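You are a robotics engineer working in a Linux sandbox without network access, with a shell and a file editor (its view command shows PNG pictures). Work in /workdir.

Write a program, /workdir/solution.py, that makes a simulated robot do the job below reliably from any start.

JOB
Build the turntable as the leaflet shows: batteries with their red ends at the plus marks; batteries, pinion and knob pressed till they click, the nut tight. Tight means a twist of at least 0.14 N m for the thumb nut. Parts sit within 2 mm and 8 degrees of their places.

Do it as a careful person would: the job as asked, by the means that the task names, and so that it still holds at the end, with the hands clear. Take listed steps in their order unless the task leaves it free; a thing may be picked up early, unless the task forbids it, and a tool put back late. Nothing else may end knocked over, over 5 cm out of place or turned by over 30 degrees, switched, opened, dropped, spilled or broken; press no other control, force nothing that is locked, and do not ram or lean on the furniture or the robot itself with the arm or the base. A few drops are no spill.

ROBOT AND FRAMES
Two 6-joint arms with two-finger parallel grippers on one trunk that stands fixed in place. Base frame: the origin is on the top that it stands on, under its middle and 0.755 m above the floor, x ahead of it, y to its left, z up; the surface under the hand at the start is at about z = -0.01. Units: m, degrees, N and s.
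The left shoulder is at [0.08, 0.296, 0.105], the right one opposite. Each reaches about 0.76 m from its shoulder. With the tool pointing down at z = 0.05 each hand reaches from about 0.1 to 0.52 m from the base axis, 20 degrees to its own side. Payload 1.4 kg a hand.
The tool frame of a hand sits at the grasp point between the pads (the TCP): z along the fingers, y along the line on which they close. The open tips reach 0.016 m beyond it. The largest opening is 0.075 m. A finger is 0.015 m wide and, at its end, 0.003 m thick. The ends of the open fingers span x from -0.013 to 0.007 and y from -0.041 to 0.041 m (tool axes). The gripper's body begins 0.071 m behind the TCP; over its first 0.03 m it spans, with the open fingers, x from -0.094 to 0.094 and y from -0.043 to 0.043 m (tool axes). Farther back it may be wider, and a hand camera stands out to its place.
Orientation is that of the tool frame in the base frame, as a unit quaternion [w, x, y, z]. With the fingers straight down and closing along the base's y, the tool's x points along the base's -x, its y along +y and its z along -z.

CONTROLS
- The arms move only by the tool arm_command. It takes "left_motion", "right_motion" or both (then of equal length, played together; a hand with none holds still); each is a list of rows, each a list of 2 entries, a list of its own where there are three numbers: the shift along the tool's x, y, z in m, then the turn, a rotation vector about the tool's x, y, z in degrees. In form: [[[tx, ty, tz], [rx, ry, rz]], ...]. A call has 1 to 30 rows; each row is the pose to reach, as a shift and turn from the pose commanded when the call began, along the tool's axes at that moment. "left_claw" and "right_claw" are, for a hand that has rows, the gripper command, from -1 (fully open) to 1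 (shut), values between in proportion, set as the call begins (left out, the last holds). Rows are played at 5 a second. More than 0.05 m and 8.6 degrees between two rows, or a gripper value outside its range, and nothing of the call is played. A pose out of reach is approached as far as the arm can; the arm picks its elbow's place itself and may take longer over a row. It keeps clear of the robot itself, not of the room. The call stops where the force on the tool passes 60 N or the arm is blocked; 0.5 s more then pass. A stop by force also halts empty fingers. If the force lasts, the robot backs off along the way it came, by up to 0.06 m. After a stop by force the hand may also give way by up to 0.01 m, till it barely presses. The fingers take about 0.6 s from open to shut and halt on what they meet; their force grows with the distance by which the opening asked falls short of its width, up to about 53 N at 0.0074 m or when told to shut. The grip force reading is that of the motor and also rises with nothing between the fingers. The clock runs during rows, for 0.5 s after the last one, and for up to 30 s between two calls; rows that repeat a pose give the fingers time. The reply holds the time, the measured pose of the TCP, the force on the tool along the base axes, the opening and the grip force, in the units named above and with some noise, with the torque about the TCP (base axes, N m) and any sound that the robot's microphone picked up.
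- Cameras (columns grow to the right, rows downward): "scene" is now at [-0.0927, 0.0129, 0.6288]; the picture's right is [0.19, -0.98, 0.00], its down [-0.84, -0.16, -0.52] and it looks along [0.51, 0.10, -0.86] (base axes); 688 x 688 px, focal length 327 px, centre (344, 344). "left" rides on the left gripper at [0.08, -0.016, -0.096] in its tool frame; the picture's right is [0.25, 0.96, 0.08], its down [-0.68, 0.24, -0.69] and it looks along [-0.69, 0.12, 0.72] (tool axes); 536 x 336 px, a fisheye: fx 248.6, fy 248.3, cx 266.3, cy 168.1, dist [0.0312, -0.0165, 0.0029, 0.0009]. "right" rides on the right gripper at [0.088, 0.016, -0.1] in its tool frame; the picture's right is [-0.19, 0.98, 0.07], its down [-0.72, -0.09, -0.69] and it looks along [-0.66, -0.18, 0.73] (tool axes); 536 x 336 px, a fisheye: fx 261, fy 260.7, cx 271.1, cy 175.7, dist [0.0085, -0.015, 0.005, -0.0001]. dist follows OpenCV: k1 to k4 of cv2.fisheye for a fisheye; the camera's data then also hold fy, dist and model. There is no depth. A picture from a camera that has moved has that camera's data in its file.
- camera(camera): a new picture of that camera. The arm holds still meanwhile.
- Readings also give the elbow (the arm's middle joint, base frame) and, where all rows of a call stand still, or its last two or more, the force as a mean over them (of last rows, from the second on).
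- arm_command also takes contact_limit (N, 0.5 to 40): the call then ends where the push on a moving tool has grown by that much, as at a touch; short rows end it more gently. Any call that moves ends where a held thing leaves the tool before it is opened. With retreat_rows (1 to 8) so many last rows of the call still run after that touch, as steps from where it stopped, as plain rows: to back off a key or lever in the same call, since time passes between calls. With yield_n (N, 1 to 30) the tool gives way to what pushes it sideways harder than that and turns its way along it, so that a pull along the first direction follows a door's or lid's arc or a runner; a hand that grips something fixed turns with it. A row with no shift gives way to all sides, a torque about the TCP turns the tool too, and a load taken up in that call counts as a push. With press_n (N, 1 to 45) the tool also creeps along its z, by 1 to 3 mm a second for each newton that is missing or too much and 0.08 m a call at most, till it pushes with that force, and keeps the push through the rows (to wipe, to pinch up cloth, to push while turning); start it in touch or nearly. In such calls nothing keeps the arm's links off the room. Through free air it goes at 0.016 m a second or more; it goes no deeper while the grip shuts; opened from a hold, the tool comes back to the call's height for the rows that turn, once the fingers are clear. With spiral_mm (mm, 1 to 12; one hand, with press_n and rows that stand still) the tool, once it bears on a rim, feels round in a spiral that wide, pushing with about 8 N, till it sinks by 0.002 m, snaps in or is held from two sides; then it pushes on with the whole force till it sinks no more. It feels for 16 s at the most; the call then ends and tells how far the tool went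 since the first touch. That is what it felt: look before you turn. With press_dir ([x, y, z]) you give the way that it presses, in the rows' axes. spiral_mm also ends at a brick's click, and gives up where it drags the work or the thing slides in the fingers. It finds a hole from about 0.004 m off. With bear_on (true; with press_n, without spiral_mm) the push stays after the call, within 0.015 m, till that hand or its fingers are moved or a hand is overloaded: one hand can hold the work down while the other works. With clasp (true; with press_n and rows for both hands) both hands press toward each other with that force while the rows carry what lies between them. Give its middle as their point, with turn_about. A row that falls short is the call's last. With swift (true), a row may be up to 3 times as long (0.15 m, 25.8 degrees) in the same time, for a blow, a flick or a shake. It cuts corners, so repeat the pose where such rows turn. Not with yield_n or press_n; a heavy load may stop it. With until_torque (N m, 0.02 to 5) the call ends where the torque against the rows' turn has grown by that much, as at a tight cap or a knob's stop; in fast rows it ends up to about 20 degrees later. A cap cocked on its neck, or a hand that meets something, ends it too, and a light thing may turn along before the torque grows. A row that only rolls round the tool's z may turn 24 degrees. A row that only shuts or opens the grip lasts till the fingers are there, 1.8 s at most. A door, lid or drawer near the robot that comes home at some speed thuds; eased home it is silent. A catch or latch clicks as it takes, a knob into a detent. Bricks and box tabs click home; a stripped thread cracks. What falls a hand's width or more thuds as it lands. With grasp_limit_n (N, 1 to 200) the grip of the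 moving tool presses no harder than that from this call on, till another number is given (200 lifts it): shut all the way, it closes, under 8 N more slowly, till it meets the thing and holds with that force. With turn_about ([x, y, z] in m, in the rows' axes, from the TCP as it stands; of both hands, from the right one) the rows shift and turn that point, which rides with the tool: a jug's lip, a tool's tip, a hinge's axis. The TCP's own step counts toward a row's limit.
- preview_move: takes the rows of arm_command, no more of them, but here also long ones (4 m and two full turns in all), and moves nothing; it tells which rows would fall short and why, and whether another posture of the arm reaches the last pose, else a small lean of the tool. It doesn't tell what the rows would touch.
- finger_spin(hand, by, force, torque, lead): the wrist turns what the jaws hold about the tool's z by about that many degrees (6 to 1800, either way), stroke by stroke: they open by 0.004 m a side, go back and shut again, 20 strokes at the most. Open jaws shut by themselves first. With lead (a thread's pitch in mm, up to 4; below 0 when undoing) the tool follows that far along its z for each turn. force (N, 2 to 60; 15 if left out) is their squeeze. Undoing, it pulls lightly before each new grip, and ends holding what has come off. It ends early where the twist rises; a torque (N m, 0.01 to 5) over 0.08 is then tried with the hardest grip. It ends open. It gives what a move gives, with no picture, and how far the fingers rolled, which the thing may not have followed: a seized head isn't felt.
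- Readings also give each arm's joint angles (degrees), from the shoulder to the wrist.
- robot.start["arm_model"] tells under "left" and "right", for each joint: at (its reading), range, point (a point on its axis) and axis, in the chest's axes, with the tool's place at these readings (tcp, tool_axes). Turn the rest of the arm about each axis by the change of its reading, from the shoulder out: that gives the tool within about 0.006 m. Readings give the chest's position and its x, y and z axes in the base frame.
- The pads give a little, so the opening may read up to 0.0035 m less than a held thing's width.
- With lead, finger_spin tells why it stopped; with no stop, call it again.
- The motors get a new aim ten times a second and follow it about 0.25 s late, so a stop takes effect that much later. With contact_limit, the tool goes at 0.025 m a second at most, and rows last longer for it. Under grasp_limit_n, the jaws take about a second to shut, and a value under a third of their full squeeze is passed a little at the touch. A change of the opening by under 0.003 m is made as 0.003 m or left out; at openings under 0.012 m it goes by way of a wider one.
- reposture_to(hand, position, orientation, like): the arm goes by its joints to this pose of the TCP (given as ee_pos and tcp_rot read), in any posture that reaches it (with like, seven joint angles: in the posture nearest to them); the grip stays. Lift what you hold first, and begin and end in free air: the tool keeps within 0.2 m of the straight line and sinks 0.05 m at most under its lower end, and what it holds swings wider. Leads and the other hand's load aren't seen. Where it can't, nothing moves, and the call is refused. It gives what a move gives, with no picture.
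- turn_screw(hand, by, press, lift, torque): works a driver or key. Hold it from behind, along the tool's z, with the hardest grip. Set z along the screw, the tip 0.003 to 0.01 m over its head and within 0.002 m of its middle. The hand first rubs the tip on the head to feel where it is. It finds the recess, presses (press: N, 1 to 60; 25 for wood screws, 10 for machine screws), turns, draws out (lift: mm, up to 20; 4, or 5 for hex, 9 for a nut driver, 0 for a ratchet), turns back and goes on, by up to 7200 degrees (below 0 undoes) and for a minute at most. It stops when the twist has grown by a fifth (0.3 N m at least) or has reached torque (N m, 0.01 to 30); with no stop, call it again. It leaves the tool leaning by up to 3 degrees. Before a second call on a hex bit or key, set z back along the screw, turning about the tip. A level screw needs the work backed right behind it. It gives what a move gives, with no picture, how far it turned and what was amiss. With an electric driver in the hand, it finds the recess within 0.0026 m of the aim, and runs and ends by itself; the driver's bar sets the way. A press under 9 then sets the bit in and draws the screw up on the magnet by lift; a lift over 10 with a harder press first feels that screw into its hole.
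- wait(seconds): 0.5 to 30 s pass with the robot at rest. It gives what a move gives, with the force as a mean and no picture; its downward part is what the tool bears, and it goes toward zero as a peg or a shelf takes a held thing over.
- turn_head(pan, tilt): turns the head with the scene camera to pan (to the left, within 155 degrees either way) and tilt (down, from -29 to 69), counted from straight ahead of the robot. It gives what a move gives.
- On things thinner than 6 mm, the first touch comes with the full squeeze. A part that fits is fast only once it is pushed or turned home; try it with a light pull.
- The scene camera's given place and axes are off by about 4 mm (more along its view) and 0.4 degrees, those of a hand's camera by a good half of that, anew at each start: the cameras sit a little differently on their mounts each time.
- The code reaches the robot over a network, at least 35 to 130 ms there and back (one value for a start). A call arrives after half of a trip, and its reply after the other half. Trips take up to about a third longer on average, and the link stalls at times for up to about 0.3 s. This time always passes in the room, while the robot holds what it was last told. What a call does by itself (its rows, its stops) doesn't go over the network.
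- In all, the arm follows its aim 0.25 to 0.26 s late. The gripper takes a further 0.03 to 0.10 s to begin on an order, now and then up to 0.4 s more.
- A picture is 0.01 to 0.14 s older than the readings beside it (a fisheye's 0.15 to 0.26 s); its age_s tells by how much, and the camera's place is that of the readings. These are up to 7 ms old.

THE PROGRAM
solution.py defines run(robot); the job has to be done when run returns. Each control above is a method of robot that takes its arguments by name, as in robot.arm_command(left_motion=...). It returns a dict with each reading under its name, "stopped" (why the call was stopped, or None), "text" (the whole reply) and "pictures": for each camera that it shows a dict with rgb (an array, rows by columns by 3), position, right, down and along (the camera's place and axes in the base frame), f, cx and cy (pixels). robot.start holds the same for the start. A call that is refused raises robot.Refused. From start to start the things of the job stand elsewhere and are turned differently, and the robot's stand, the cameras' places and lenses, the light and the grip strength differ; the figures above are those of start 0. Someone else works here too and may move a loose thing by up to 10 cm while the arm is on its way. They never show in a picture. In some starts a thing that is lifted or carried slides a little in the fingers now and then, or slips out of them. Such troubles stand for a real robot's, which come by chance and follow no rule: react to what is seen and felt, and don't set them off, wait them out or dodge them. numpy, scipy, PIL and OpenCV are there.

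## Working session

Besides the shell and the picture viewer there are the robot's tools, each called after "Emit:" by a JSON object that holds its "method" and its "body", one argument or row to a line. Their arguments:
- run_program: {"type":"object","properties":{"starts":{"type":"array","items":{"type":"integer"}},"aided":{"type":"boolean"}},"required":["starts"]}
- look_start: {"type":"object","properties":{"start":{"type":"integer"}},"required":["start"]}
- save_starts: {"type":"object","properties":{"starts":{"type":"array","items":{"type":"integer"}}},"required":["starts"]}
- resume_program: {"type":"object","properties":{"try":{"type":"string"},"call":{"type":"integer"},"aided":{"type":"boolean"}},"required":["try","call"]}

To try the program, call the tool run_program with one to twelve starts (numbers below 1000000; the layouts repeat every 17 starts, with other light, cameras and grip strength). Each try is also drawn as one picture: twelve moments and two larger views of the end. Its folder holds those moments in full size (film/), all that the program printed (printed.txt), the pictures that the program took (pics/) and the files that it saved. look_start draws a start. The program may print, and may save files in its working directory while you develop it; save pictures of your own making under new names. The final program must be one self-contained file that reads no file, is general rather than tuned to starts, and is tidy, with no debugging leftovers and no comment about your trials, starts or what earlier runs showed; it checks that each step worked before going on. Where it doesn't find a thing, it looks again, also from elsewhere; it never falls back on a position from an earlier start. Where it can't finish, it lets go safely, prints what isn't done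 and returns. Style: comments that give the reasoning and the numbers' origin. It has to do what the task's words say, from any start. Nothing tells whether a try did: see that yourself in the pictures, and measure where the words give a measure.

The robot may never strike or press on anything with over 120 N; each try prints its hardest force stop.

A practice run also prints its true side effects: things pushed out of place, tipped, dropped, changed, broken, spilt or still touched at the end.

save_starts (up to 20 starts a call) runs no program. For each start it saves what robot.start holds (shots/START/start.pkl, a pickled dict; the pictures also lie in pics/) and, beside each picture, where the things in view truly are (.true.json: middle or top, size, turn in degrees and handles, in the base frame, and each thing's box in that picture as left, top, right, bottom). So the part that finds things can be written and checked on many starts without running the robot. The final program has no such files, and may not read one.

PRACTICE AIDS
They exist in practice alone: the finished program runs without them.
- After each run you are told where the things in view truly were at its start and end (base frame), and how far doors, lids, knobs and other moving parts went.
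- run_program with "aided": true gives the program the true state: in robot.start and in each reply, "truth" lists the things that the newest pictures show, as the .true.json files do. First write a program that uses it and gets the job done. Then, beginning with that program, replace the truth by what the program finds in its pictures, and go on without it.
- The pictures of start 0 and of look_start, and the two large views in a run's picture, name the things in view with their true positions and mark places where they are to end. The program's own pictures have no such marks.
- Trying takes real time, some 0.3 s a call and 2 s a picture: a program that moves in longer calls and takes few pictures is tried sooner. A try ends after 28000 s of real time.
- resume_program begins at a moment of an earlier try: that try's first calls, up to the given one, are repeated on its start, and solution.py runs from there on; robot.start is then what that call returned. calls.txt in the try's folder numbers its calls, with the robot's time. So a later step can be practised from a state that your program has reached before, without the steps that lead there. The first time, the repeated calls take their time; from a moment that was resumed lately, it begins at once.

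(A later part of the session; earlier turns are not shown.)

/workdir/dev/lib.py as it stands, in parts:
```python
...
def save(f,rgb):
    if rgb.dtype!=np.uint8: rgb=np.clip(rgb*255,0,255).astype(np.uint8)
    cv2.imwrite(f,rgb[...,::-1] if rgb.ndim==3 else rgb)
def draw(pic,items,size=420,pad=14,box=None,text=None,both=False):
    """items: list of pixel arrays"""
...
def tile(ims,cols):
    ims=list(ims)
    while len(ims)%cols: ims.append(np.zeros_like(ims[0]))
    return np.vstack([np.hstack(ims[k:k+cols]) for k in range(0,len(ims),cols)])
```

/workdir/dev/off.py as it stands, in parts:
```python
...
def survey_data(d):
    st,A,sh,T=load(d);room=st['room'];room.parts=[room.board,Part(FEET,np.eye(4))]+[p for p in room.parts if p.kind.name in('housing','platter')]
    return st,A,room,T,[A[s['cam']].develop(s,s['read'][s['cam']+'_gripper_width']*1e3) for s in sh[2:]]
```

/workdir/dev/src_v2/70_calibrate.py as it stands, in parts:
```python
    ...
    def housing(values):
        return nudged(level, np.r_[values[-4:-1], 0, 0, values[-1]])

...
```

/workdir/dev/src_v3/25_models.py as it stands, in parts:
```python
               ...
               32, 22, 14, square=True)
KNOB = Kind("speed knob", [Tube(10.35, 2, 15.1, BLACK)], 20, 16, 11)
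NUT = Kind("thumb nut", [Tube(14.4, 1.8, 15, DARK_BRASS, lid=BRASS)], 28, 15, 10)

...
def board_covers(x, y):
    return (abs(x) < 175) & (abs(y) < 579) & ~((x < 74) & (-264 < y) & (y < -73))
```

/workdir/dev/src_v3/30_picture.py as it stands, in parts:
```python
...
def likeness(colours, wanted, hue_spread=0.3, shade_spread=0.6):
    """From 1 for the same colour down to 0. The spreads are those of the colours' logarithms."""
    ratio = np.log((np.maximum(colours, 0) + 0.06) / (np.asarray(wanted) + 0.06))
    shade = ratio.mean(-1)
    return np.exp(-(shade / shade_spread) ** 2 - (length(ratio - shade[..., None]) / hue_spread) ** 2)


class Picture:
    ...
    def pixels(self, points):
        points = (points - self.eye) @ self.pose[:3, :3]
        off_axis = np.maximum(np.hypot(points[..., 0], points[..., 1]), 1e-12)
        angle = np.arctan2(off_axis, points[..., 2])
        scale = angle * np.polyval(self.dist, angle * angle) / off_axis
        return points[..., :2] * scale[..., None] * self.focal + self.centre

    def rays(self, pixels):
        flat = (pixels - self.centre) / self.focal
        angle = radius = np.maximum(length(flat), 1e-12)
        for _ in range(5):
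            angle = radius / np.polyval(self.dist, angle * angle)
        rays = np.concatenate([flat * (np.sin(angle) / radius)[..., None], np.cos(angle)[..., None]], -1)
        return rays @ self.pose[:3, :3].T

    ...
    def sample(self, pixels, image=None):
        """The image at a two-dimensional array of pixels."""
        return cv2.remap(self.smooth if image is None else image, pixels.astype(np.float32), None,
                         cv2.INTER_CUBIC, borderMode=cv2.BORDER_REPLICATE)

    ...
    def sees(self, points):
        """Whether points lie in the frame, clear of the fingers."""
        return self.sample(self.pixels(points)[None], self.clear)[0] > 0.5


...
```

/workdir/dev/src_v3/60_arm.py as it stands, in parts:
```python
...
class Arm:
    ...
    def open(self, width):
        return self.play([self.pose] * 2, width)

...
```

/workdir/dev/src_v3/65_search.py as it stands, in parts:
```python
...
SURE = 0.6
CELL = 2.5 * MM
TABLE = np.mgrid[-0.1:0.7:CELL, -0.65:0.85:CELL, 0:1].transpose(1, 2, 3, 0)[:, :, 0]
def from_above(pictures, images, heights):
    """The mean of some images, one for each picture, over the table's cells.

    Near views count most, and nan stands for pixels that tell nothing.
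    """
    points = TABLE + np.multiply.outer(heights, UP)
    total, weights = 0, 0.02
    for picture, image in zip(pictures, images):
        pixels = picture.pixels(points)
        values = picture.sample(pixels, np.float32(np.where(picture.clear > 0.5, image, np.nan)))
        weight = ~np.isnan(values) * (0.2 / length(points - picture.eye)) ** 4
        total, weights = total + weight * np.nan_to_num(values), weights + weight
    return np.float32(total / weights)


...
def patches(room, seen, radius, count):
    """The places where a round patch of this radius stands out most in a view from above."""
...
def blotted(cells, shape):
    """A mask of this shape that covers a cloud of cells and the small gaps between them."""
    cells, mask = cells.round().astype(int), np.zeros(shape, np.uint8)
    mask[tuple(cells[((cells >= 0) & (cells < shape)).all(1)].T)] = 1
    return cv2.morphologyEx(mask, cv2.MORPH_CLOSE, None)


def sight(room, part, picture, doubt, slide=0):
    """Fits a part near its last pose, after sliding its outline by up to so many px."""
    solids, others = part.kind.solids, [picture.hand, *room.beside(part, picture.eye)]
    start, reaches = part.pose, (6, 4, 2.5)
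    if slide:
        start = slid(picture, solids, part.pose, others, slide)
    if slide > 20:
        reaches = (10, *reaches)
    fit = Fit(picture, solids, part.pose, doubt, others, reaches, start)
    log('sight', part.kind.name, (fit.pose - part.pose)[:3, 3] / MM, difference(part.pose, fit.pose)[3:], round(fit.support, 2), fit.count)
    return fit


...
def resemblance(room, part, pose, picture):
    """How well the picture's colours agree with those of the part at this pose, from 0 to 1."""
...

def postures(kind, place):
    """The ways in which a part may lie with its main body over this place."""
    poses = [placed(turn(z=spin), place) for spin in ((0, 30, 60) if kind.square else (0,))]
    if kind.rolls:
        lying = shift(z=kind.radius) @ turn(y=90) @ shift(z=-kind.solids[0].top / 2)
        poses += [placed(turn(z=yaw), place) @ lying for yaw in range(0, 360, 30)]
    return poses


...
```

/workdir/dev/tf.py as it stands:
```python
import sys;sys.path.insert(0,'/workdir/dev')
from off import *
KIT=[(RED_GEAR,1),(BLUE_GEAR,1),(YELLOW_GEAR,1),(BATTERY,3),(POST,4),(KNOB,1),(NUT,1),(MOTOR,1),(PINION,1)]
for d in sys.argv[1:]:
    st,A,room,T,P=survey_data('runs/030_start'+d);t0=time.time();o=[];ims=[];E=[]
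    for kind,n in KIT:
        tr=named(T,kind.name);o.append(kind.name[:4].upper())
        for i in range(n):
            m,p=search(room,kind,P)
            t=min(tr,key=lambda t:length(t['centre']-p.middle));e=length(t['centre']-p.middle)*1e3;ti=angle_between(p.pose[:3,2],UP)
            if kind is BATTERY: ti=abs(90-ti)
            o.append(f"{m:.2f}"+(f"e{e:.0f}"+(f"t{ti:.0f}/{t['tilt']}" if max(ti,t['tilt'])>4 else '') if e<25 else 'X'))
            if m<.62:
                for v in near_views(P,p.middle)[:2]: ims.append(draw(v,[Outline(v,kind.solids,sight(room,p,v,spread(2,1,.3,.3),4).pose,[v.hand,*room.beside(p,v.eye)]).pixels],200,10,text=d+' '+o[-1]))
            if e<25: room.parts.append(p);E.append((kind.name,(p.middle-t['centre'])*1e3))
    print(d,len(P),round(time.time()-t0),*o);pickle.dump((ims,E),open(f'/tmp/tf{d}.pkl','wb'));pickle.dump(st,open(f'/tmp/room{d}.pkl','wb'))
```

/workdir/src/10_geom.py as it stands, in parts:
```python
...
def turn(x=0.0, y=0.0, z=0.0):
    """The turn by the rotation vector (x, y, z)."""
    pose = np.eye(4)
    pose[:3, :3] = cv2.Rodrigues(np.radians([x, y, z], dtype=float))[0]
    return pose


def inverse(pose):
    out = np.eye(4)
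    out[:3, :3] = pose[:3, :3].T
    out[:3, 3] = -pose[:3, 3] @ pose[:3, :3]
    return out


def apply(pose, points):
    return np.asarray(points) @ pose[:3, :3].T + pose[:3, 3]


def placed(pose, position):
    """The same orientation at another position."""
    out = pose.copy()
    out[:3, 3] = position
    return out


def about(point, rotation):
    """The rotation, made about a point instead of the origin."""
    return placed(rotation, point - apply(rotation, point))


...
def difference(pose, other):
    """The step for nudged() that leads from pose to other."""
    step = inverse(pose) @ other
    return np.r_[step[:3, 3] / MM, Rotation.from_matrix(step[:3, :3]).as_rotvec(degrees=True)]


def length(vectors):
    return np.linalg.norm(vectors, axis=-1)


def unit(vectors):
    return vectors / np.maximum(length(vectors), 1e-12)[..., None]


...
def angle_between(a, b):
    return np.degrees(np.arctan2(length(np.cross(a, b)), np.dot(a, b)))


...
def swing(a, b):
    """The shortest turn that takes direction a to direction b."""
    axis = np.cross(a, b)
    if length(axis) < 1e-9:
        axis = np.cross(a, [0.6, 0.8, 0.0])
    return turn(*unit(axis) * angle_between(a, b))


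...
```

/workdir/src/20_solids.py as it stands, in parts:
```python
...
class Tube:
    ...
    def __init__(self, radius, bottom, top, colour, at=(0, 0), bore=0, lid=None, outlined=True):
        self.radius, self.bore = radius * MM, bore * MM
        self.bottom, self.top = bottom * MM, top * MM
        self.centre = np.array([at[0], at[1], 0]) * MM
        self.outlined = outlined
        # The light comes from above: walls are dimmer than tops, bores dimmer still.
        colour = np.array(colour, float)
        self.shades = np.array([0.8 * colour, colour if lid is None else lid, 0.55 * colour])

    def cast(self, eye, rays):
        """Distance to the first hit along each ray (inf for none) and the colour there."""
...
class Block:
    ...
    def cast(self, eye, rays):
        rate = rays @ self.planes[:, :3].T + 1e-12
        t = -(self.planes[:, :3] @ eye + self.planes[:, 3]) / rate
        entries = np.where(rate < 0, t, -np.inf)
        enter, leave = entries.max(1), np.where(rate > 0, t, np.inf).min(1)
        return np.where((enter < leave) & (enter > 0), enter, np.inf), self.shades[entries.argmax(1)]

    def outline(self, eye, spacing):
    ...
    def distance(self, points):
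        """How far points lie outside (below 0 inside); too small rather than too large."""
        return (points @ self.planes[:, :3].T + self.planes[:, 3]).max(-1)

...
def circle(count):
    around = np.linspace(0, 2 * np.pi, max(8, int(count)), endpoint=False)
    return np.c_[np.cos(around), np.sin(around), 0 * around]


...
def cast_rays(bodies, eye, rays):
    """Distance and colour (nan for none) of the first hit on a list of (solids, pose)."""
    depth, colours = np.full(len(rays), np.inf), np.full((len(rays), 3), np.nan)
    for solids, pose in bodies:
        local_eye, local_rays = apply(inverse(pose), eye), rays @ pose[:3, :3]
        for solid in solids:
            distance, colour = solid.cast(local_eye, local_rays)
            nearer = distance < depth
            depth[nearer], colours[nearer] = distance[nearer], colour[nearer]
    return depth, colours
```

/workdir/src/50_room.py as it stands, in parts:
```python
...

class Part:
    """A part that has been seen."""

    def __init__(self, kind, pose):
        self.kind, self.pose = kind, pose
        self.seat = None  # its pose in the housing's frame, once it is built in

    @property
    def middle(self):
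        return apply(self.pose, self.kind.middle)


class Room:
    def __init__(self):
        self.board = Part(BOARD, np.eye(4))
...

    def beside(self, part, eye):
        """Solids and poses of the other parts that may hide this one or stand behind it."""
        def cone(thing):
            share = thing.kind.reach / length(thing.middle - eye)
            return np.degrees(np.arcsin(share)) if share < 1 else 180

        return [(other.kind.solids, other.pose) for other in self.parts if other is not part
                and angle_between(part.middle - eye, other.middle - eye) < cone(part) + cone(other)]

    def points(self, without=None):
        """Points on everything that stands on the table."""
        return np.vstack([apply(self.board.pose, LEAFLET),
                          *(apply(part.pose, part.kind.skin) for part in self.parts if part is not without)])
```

View /tmp/m.png

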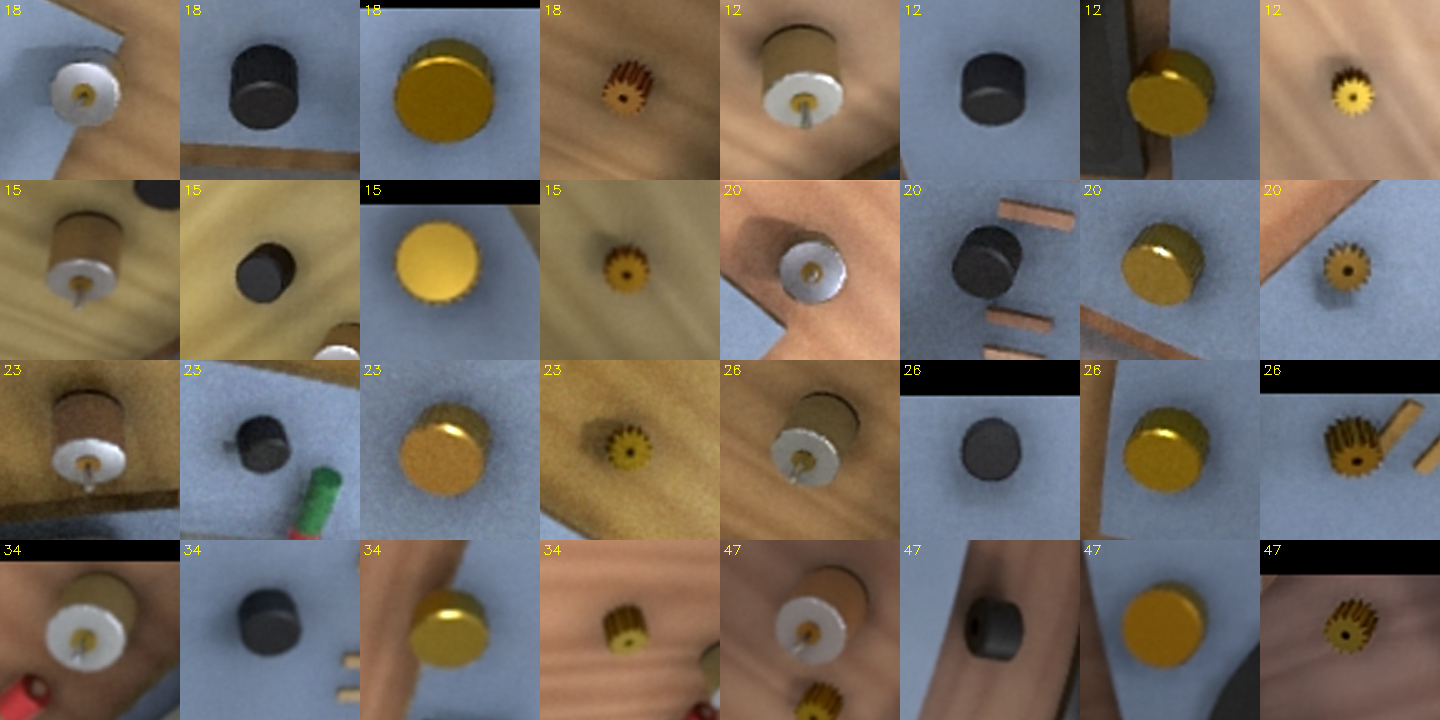

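```bash
cd /workdir && python - <<'F'
s=open('src/65_search.py').read()
i=s.index('def postures(')
s=s[:i]+'''def mark_of(room, part, fit, picture):
    """How much a fit looks like the part, by its edges and its colours, from 0 to 1."""
    return fit.support * np.sqrt(resemblance(room, part, fit.pose, picture))


def postures(room, kind, body, place):
    """The ways in which a part may rest with this body of it over a place."""
    turns = [turn(z=spin) for spin in ((0, 30, 60) if kind.square else (0,))]
    if kind.rolls:
        turns += [turn(z=yaw) @ turn(y=90) for yaw in range(0, 360, 24)]
    grounds = room.ground(place + kind.reach * circle(12))
    rests = list(itertools.product(turns, set(grounds)))
    if len(rests) > len(turns):
        # It may also lean on the board's edge.
        downhill = unit((grounds.mean() - grounds) @ circle(12))
        rests += [(swing(UP, UP + downhill * np.ptp(grounds) / kind.reach) @ pose, grounds.min()) for pose in turns]
    poses = []
    for pose, ground in rests:
        x, y, _ = place - apply(pose, UP * (body.bottom + body.top) / 2)
        poses.append(placed(pose, (x, y, ground - apply(pose, kind.skin)[:, 2].min())))
    return poses


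def straighten(room, part):
    """Takes a tilt out of a part's pose that is more likely the fit's error than true."""
    axis = part.pose[:3, 2]
    nearest = UP * np.sign(axis[2]) if abs(axis[2]) > 0.7 else unit(axis * [1, 1, 0])
    on_flat = np.ptp(room.ground(part.middle + part.kind.reach * circle(12))) == 0
    if np.radians(angle_between(axis, nearest)) * part.kind.reach < (5 if on_flat else 2.5) * MM:
        part.pose = about(part.middle, swing(axis, nearest)) @ part.pose


def near_views(pictures, place):
    """Up to three pictures that show a place from about as near as any does."""
    views = sorted((view for view in pictures if view.sees(place + 0.015 * circle(8)).all()),
                   key=lambda view: length(view.eye - place))
    return [view for view in views[:3] if length(view.eye - place) < 1.5 * length(views[0].eye - place)]


def rate(room, part, views):
    """Fits a guess to some pictures, and gives it a mark from 0 to 1."""
    if not views:
        return 0
    # The guess may be off by much of the part's length, but hardly in height.
    part.pose = sight(room, part, views[0], part.spread(20, 1.5, 6, 10), slide=18).pose
    doubt, marks, counts = part.spread(5, 2, 8, 10), [0], [1]
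    for view in views:
        fit = sight(room, part, view, doubt, slide=6)
        marks.append(mark_of(room, part, fit, view))
        counts.append(fit.count)
        if max(marks) < 0.25:
            break
        if view is views[0] or fit.support > 0.5:
            part.pose, doubt = fit.pose, fit.doubt + part.spread(1.5, 0.7, 0.3, 0.3)
    return np.average(marks, weights=counts)


def search(room, kind, pictures):
    """The mark and the best guess for a part of this kind that isn't known yet."""
    known, best = room.points(without=room.board), (0, None)
    hidden = [cv2.resize(blotted(view.pixels(known)[:, ::-1] / 4 - 0.4, view.size[::-1] // 4), view.size)
              for view in pictures]
    seeds = []
    for body in kind.solids[:2]:
        images = [np.where(mask, np.nan, likeness(view.smooth, body.shades[1], 0.5, 0.9) * view.standing_out)
                  for view, mask in zip(pictures, hidden)]
        # At this height there is the body, whether it stands or lies.
        seen = from_above(pictures, images, room.ground(TABLE) + min(body.top, 2 * kind.radius) - 2 * MM)
        seen *= 1 - blotted((known - TABLE[0, 0])[:, :2] / CELL, seen.shape)
        seeds.append([(body, place) for place in patches(room, seen, body.radius, 8)])
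    for body, place in itertools.chain(*zip(*seeds)):
        views = near_views(pictures, place)
        for pose in postures(room, kind, body, place):
            part = Part(kind, pose)
            best = max(best, (rate(room, part, views), part), key=lambda entry: entry[0])
        log('search', kind.name, place * 1e3, best[0])
        if best[0] > SURE:
            break
    return best
'''
s=s.replace("""    log('sight', part.kind.name, (fit.pose - part.pose)[:3, 3] / MM, difference(part.pose, fit.pose)[3:], round(fit.support, 2), fit.count)
    return fit
""","").replace("    fit = Fit(picture, solids, part.pose, doubt, others, reaches, start)\n","    return Fit(picture, solids, part.pose, doubt, others, reaches, start)\n")
open('src/65_search.py','w').write(s)
s=open('src/50_room.py').read()
s=s.replace('''        return apply(self.pose, self.kind.middle)
''','''        return apply(self.pose, self.kind.middle)

    def spread(self, xy, z, tilt, spin):
        return spread(xy, z, tilt, spin, self.pose, self.kind.middle)
''').replace('''class Part:''','''class Missing(Trouble):
    """A part isn't where it was last seen."""

    def __init__(self, part):
        super().__init__(f"the {part.kind.name} isn't where it was")
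        self.part = part


class Part:''')
open('src/50_room.py','w').write(s)
s=open('src/25_models.py').read()
s=s.replace("(abs(x) < 175) & (abs(y) < 579)","(x > -175) & (abs(y) < 579)")
open('src/25_models.py','w').write(s)
F
sed -i 's/if e<25: room.parts.append(p)/if e<25: straighten(room,p);room.parts.append(p)/' dev/tf.py; bash dev/tf.sh
```

```text
18 62 106 RED  0.63e3 BLUE 0.80e5 YELL 0.64e4 BATT 0.83e2 0.90e3 0.79e2 BALL 0.78e1 0.89e2 0.83e4 0.92e3 SPEE 0.98e4 THUM 0.56e5 MOTO 0.62e2 PINI 0.66e3
47 62 127 RED  0.76e3 BLUE 0.88e3 YELL 0.60e1 BATT 0.64e1 0.71e4t18/21 0.75e4 BALL 0.84e3 0.71e2t89/90 0.71e9 0.86e2 SPEE 0.87e1t96/90 THUM 0.88e5 MOTO 0.69e2 PINI 0.86e3
12 47 72 RED  0.73e3 BLUE 0.85e4 YELL 0.67e4 BATT 0.80e2 0.72e3 0.80e3 BALL 0.92e2 0.83e3 0.75e2t91/90 0.83e4 SPEE 0.96e3 THUM 0.80e5 MOTO 0.74e2 PINI 0.70e2
15 62 95 RED  0.69e2 BLUE 0.84e5 YELL 0.79e2 BATT 0.87e3 0.84e3 0.79e3 BALL 0.84e2 0.77e1 0.82e2 0.90e3 SPEE 0.91e2 THUM 0.70e5 MOTO 0.81e2 PINI 0.86e2
34 61 92 RED  0.73e4 BLUE 0.86e5 YELL 0.63e3 BATT 0.61e1 0.76e3 0.79e2 BALL 0.84e2 0.66e2 0.85e3 0.70e3t84/90 SPEE 0.95e4 THUM 0.80e4 MOTO 0.66e2 PINI 0.78e1
26 61 99 RED  0.80e4 BLUE 0.74e7t5/0 YELL 0.84e4 BATT 0.71e1 0.65e1t16/15 0.74e5 BALL 0.84e7 0.79e2 0.74e3t5/0 0.81e5 SPEE 0.97e4 THUM 0.84e4 MOTO 0.80e2 PINI 0.85e1
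20 62 122 RED  0.67e3 BLUE 0.84e5 YELL 0.61e5 BATT 0.87e2 0.81e3 0.86e3 BALL 0.86e2 0.72e2 0.84e2 0.84e4 SPEE 0.95e4 THUM 0.77e5 MOTO 0.57e1 PINI 0.60e1
23 49 102 RED  0.62e3 BLUE 0.83e5 YELL 0.80e1 BATT 0.75e3t18/21 0.67e3 0.72e4 BALL 0.88e13 0.94e3 0.79e2 0.85e6 SPEE 0.80e4 THUM 0.76e5 MOTO 0.67e4 PINI 0.74e1
red gear [-1.16  2.12 -0.93] [1.1  0.74 1.23]
blue gear [-3.13  3.05  0.97] [1.08 1.62 0.73]
yellow gear [-1.37  1.99 -1.1 ] [0.77 1.39 1.06]
battery [-0.86 -1.36 -0.84] [1.51 1.18 0.91]
ball post [-0.98  1.95 -0.86] [1.61 2.18 1.93]
speed knob [-0.18 -0.91 -2.89] [0.93 1.07 1.08]
thumb nut [-0.66 -2.42 -3.61] [1.39 0.79 0.6 ]
motor [ 0.44 -1.48 -0.48] [0.77 1.44 0.6 ]
pinion [ 0.1  -1.03  0.15] [0.82 0.49 1.34]
```

```bash
cd /workdir && sed -i 's/Tube(10.35, 2, 15.1, BLACK)/Tube(10.1, 1, 15, BLACK)/; s/Tube(14.4, 1.8, 15, DARK_BRASS/Tube(14.1, 0.8, 14.2, DARK_BRASS/' src/25_models.py && python -m cProfile -o /tmp/prof dev/tf.py 15 && python - <<'F'
import pstats
pstats.Stats('/tmp/prof').sort_stats('cumtime').print_stats(28)
F
```

```text
15 62 104 RED  0.69e2 BLUE 0.84e5 YELL 0.79e2 BATT 0.87e3 0.84e3 0.79e3 BALL 0.84e2 0.77e1 0.82e2 0.90e3 SPEE 0.88e2 THUM 0.81e5 MOTO 0.81e2 PINI 0.86e2
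Mon Jan  4 20:04:13 2027    /tmp/prof

         17610371 function calls (17594048 primitive calls) in 106.158 seconds

   Ordered by: cumulative time
   List reduced from 2657 to 28 due to restriction <28>

   ncalls  tottime  percall  cumtime  percall filename:lineno(function)
    524/1    0.010    0.000  106.160  106.160 {built-in method builtins.exec}
        1    0.039    0.039  106.160  106.160 dev/tf.py:1(<module>)
       14    0.766    0.055  103.956    7.425 /workdir/src/65_search.py:176(search)
       25    5.429    0.217   39.991    1.600 /workdir/src/65_search.py:12(from_above)
      486    0.016    0.000   38.659    0.080 /workdir/src/65_search.py:158(rate)
     1349    0.023    0.000   34.677    0.026 /workdir/src/65_search.py:81(sight)
     1349    0.727    0.001   25.368    0.019 /workdir/src/30_picture.py:154(__init__)
   748717   23.870    0.000   23.870    0.000 {method 'reduce' of 'numpy.ufunc' objects}
    65924   19.019    0.000   21.431    0.000 /workdir/src/30_picture.py:25(pixels)
     5234    0.646    0.000   20.811    0.004 /workdir/src/30_picture.py:75(__init__)
     2475    7.265    0.003   20.715    0.008 /workdir/src/30_picture.py:6(likeness)
   198620    0.280    0.000   17.920    0.000 /workdir/src/10_geom.py:53(length)
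     7022    1.325    0.000   16.743    0.002 /workdir/src/20_solids.py:128(cast_rays)
   126229    4.291    0.000    9.529    0.000 /workdir/src/20_solids.py:79(cast)
     1349    0.036    0.000    7.590    0.006 /workdir/src/30_picture.py:181(slid)
    10223    0.036    0.000    7.431    0.001 /workdir/src/30_picture.py:59(sample)
    10223    7.160    0.001    7.160    0.001 {remap}
     6281    0.026    0.000    5.916    0.001 {method 'mean' of 'numpy.ndarray' objects}
    70825    4.273    0.000    5.486    0.000 /workdir/src/20_solids.py:18(cast)
    26532    1.033    0.000    3.627    0.000 /workdir/src/10_geom.py:47(difference)
     9988    0.619    0.000    3.292    0.000 /workdir/src/20_solids.py:39(outline)
     2212    0.098    0.000    2.787    0.001 /workdir/src/50_room.py:70(beside)
      863    0.004    0.000    2.770    0.003 /workdir/src/65_search.py:119(mark_of)
      863    0.035    0.000    2.766    0.003 /workdir/src/65_search.py:109(resemblance)
```

```bash
cd /workdir && python - <<'F'
def sub(f,a,b,n=1):
    s=open(f).read();assert a in s,(f,a);open(f,'w').write(s.replace(a,b))
sub('src/10_geom.py',"return np.linalg.norm(vectors, axis=-1)",'return np.sqrt(np.einsum("...i,...i", vectors, vectors))')
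sub('src/30_picture.py','''    ratio = np.log((np.maximum(colours, 0) + 0.06) / (np.asarray(wanted) + 0.06))
    shade = ratio.mean(-1)
    return np.exp(-(shade / shade_spread) ** 2 - (length(ratio - shade[..., None]) / hue_spread) ** 2)
''','''    ratio = np.log((np.maximum(colours, 0) + 0.06) / (np.float32(wanted) + 0.06))
    shade = ratio @ np.full(3, 1 / 3, np.float32)
    return np.exp(-(shade / shade_spread) ** 2 - (length(ratio) ** 2 - 3 * shade ** 2) / hue_spread ** 2)
''')
sub('src/30_picture.py',"np.hypot(points[..., 0], points[..., 1])","length(points[..., :2])")
sub('src/65_search.py','''    total, weights = 0, 0.02
    for picture, image in zip(pictures, images):
        pixels = picture.pixels(points)
        values = picture.sample(pixels, np.float32(np.where(picture.clear > 0.5, image, np.nan)))
        weight = ~np.isnan(values) * (0.2 / length(points - picture.eye)) ** 4
        total, weights = total + weight * np.nan_to_num(values), weights + weight
''','''    total, weights = np.zeros(TABLE.shape[:2]), np.full(TABLE.shape[:2], 0.02)
    for picture, image in zip(pictures, images):
        # Farther off than twice the camera's height, the view is too flat to be of use.
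        cell, reach = (picture.eye - TABLE[0, 0])[:2] / CELL, 2 * abs(picture.eye[2]) / CELL
        near = tuple(slice(max(0, int(middle - reach)), int(middle + reach) + 1) for middle in cell)
        values = picture.sample(picture.pixels(points[near]), np.float32(np.where(picture.clear > 0.5, image, np.nan)))
        weight = ~np.isnan(values) * (0.2 / length(points[near] - picture.eye)) ** 4
        total[near] += weight * np.nan_to_num(values)
        weights[near] += weight
''')
sub('src/20_solids.py','''        self.outlined = outlined
        # The light''','''        self.low = self.centre + np.array([-radius, -radius, bottom]) * MM
        self.high = self.centre + np.array([radius, radius, top]) * MM
        self.outlined = outlined
        # The light''')
sub('src/20_solids.py','''    for solids, pose in bodies:
        local_eye, local_rays = apply(inverse(pose), eye), rays @ pose[:3, :3]
        for solid in solids:
            distance, colour = solid.cast(local_eye, local_rays)
''','''    axis = unit(rays.sum(0))
    fan = np.arccos((rays @ axis).min(initial=1))
    for solids, pose in bodies:
        local_eye, local_rays = apply(inverse(pose), eye), rays @ pose[:3, :3]
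        # Solids whose bounding ball lies outside the fan of rays are skipped.
        low, high = np.array([(solid.low, solid.high) for solid in solids]).swapaxes(0, 1)
        toward = (low + high) / 2 - local_eye
        off_axis = np.arccos(np.clip(unit(toward) @ (axis @ pose[:3, :3]), -1, 1))
        in_fan = length(toward) * np.sin(np.clip(off_axis - fan, 0, np.pi / 2)) < length(high - low) / 2
        for solid in itertools.compress(solids, in_fan):
            distance, colour = solid.cast(local_eye, local_rays)
''')
s=open('src/50_room.py').read();i=s.index('    def beside');j=s.index('    def points')
s=s[:i]+'''    def beside(self, part):
        """Solids and poses of the other parts, which may hide this one or stand behind it."""
        return [(other.kind.solids, other.pose) for other in self.parts if other is not part
                and length(part.middle - other.middle) < part.kind.reach + other.kind.reach + 0.05]

'''+s[j:]
open('src/50_room.py','w').write(s)
sub('src/65_search.py','room.beside(part, picture.eye)','room.beside(part)')
sub('dev/tf.py','room.beside(p,v.eye)','room.beside(p)')
sub('src/20_solids.py','''        rate = rays @ self.planes[:, :3].T + 1e-12
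        t = -(self.planes[:, :3] @ eye + self.planes[:, 3]) / rate
        entries = np.where(rate < 0, t, -np.inf)
        enter, leave = entries.max(1), np.where(rate > 0, t, np.inf).min(1)
        return np.where((enter < leave) & (enter > 0), enter, np.inf), self.shades[entries.argmax(1)]
''','''        rate = self.planes[:, :3] @ rays.T + 1e-12
        t = -(self.planes[:, :3] @ eye + self.planes[:, 3])[:, None] / rate
        entries = np.where(rate < 0, t, -np.inf)
        enter, leave = entries.max(0), np.where(rate > 0, t, np.inf).min(0)
        return np.where((enter < leave) & (enter > 0), enter, np.inf), self.shades[entries.argmax(0)]
''')
sub('src/20_solids.py',"return (points @ self.planes[:, :3].T + self.planes[:, 3]).max(-1)","return (self.planes[:, :3] @ points.T + self.planes[:, 3:]).max(0)")
open('dev/ed.py','w').write('''def sub(f,a,b):
    f=f if '/' in f else [g for g in __import__('glob').glob('/workdir/src/*.py') if f in g][0]
    s=open(f).read();assert a in s,(f,a);open(f,'w').write(s.replace(a,b))
def between(f,a,b,new):
    f=f if '/' in f else [g for g in __import__('glob').glob('/workdir/src/*.py') if f in g][0]
    s=open(f).read();i=s.index(a);j=s.index(b,i+1) if b else len(s);open(f,'w').write(s[:i]+new+s[j:])
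''')
F
python -m cProfile -o /tmp/prof dev/tf.py 15 && python - <<'F' | cut -c1-150 | tail -16
import pstats
pstats.Stats('/tmp/prof').sort_stats('tottime').print_stats(12)
F
```

```text
15 62 48 RED  0.69e2 BLUE 0.84e5 YELL 0.79e2 BATT 0.87e3 0.84e3 0.79e3 BALL 0.84e2 0.77e1 0.82e2 0.90e3 SPEE 0.88e2 THUM 0.81e5 MOTO 0.81e2 PINI 0.86e2

   ncalls  tottime  percall  cumtime  percall filename:lineno(function)
    65632    8.395    0.000   11.783    0.000 /workdir/src/30_picture.py:25(pixels)
   310389    4.749    0.000    4.749    0.000 {built-in method numpy._core._multiarray_umath.c_einsum}
       25    3.445    0.138   16.864    0.675 /workdir/src/65_search.py:12(from_above)
    10052    3.351    0.000    3.351    0.000 {remap}
     2454    2.955    0.001    4.920    0.002 /workdir/src/30_picture.py:6(likeness)
   310389    1.587    0.000    6.685    0.000 /workdir/src/10_geom.py:53(length)
     6878    1.217    0.000    4.867    0.001 /workdir/src/20_solids.py:130(cast_rays)
   263717    1.213    0.000    1.213    0.000 {method 'reduce' of 'numpy.ufunc' objects}
    19050    1.161    0.000    1.499    0.000 /workdir/src/20_solids.py:20(cast)
    26190    0.885    0.000    3.222    0.000 /workdir/src/10_geom.py:47(difference)
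   158496    0.821    0.000    0.844    0.000 /workdir/src/10_geom.py:26(apply)
```

```bash
cd /workdir && cat > /tmp/t1.py <<'F'
import sys;sys.path.insert(0,'/workdir/dev')
from off import *
ims=[]
for d in (18,12,15,20,23,26,34,47):
    st,A,room,T,P=survey_data(f'runs/030_start{d}')
    c=apply(room.housing.pose,[-.052,0,.01]);v=near_views(P,c)[0];p=v.pixels(c)
    ims.append(draw(v,[],340,box=[p-65,p+65],text=f'{d}'))
save('/tmp/m.png',tile(ims,4))
F
python /tmp/t1.py
```

```text
(no output)
```

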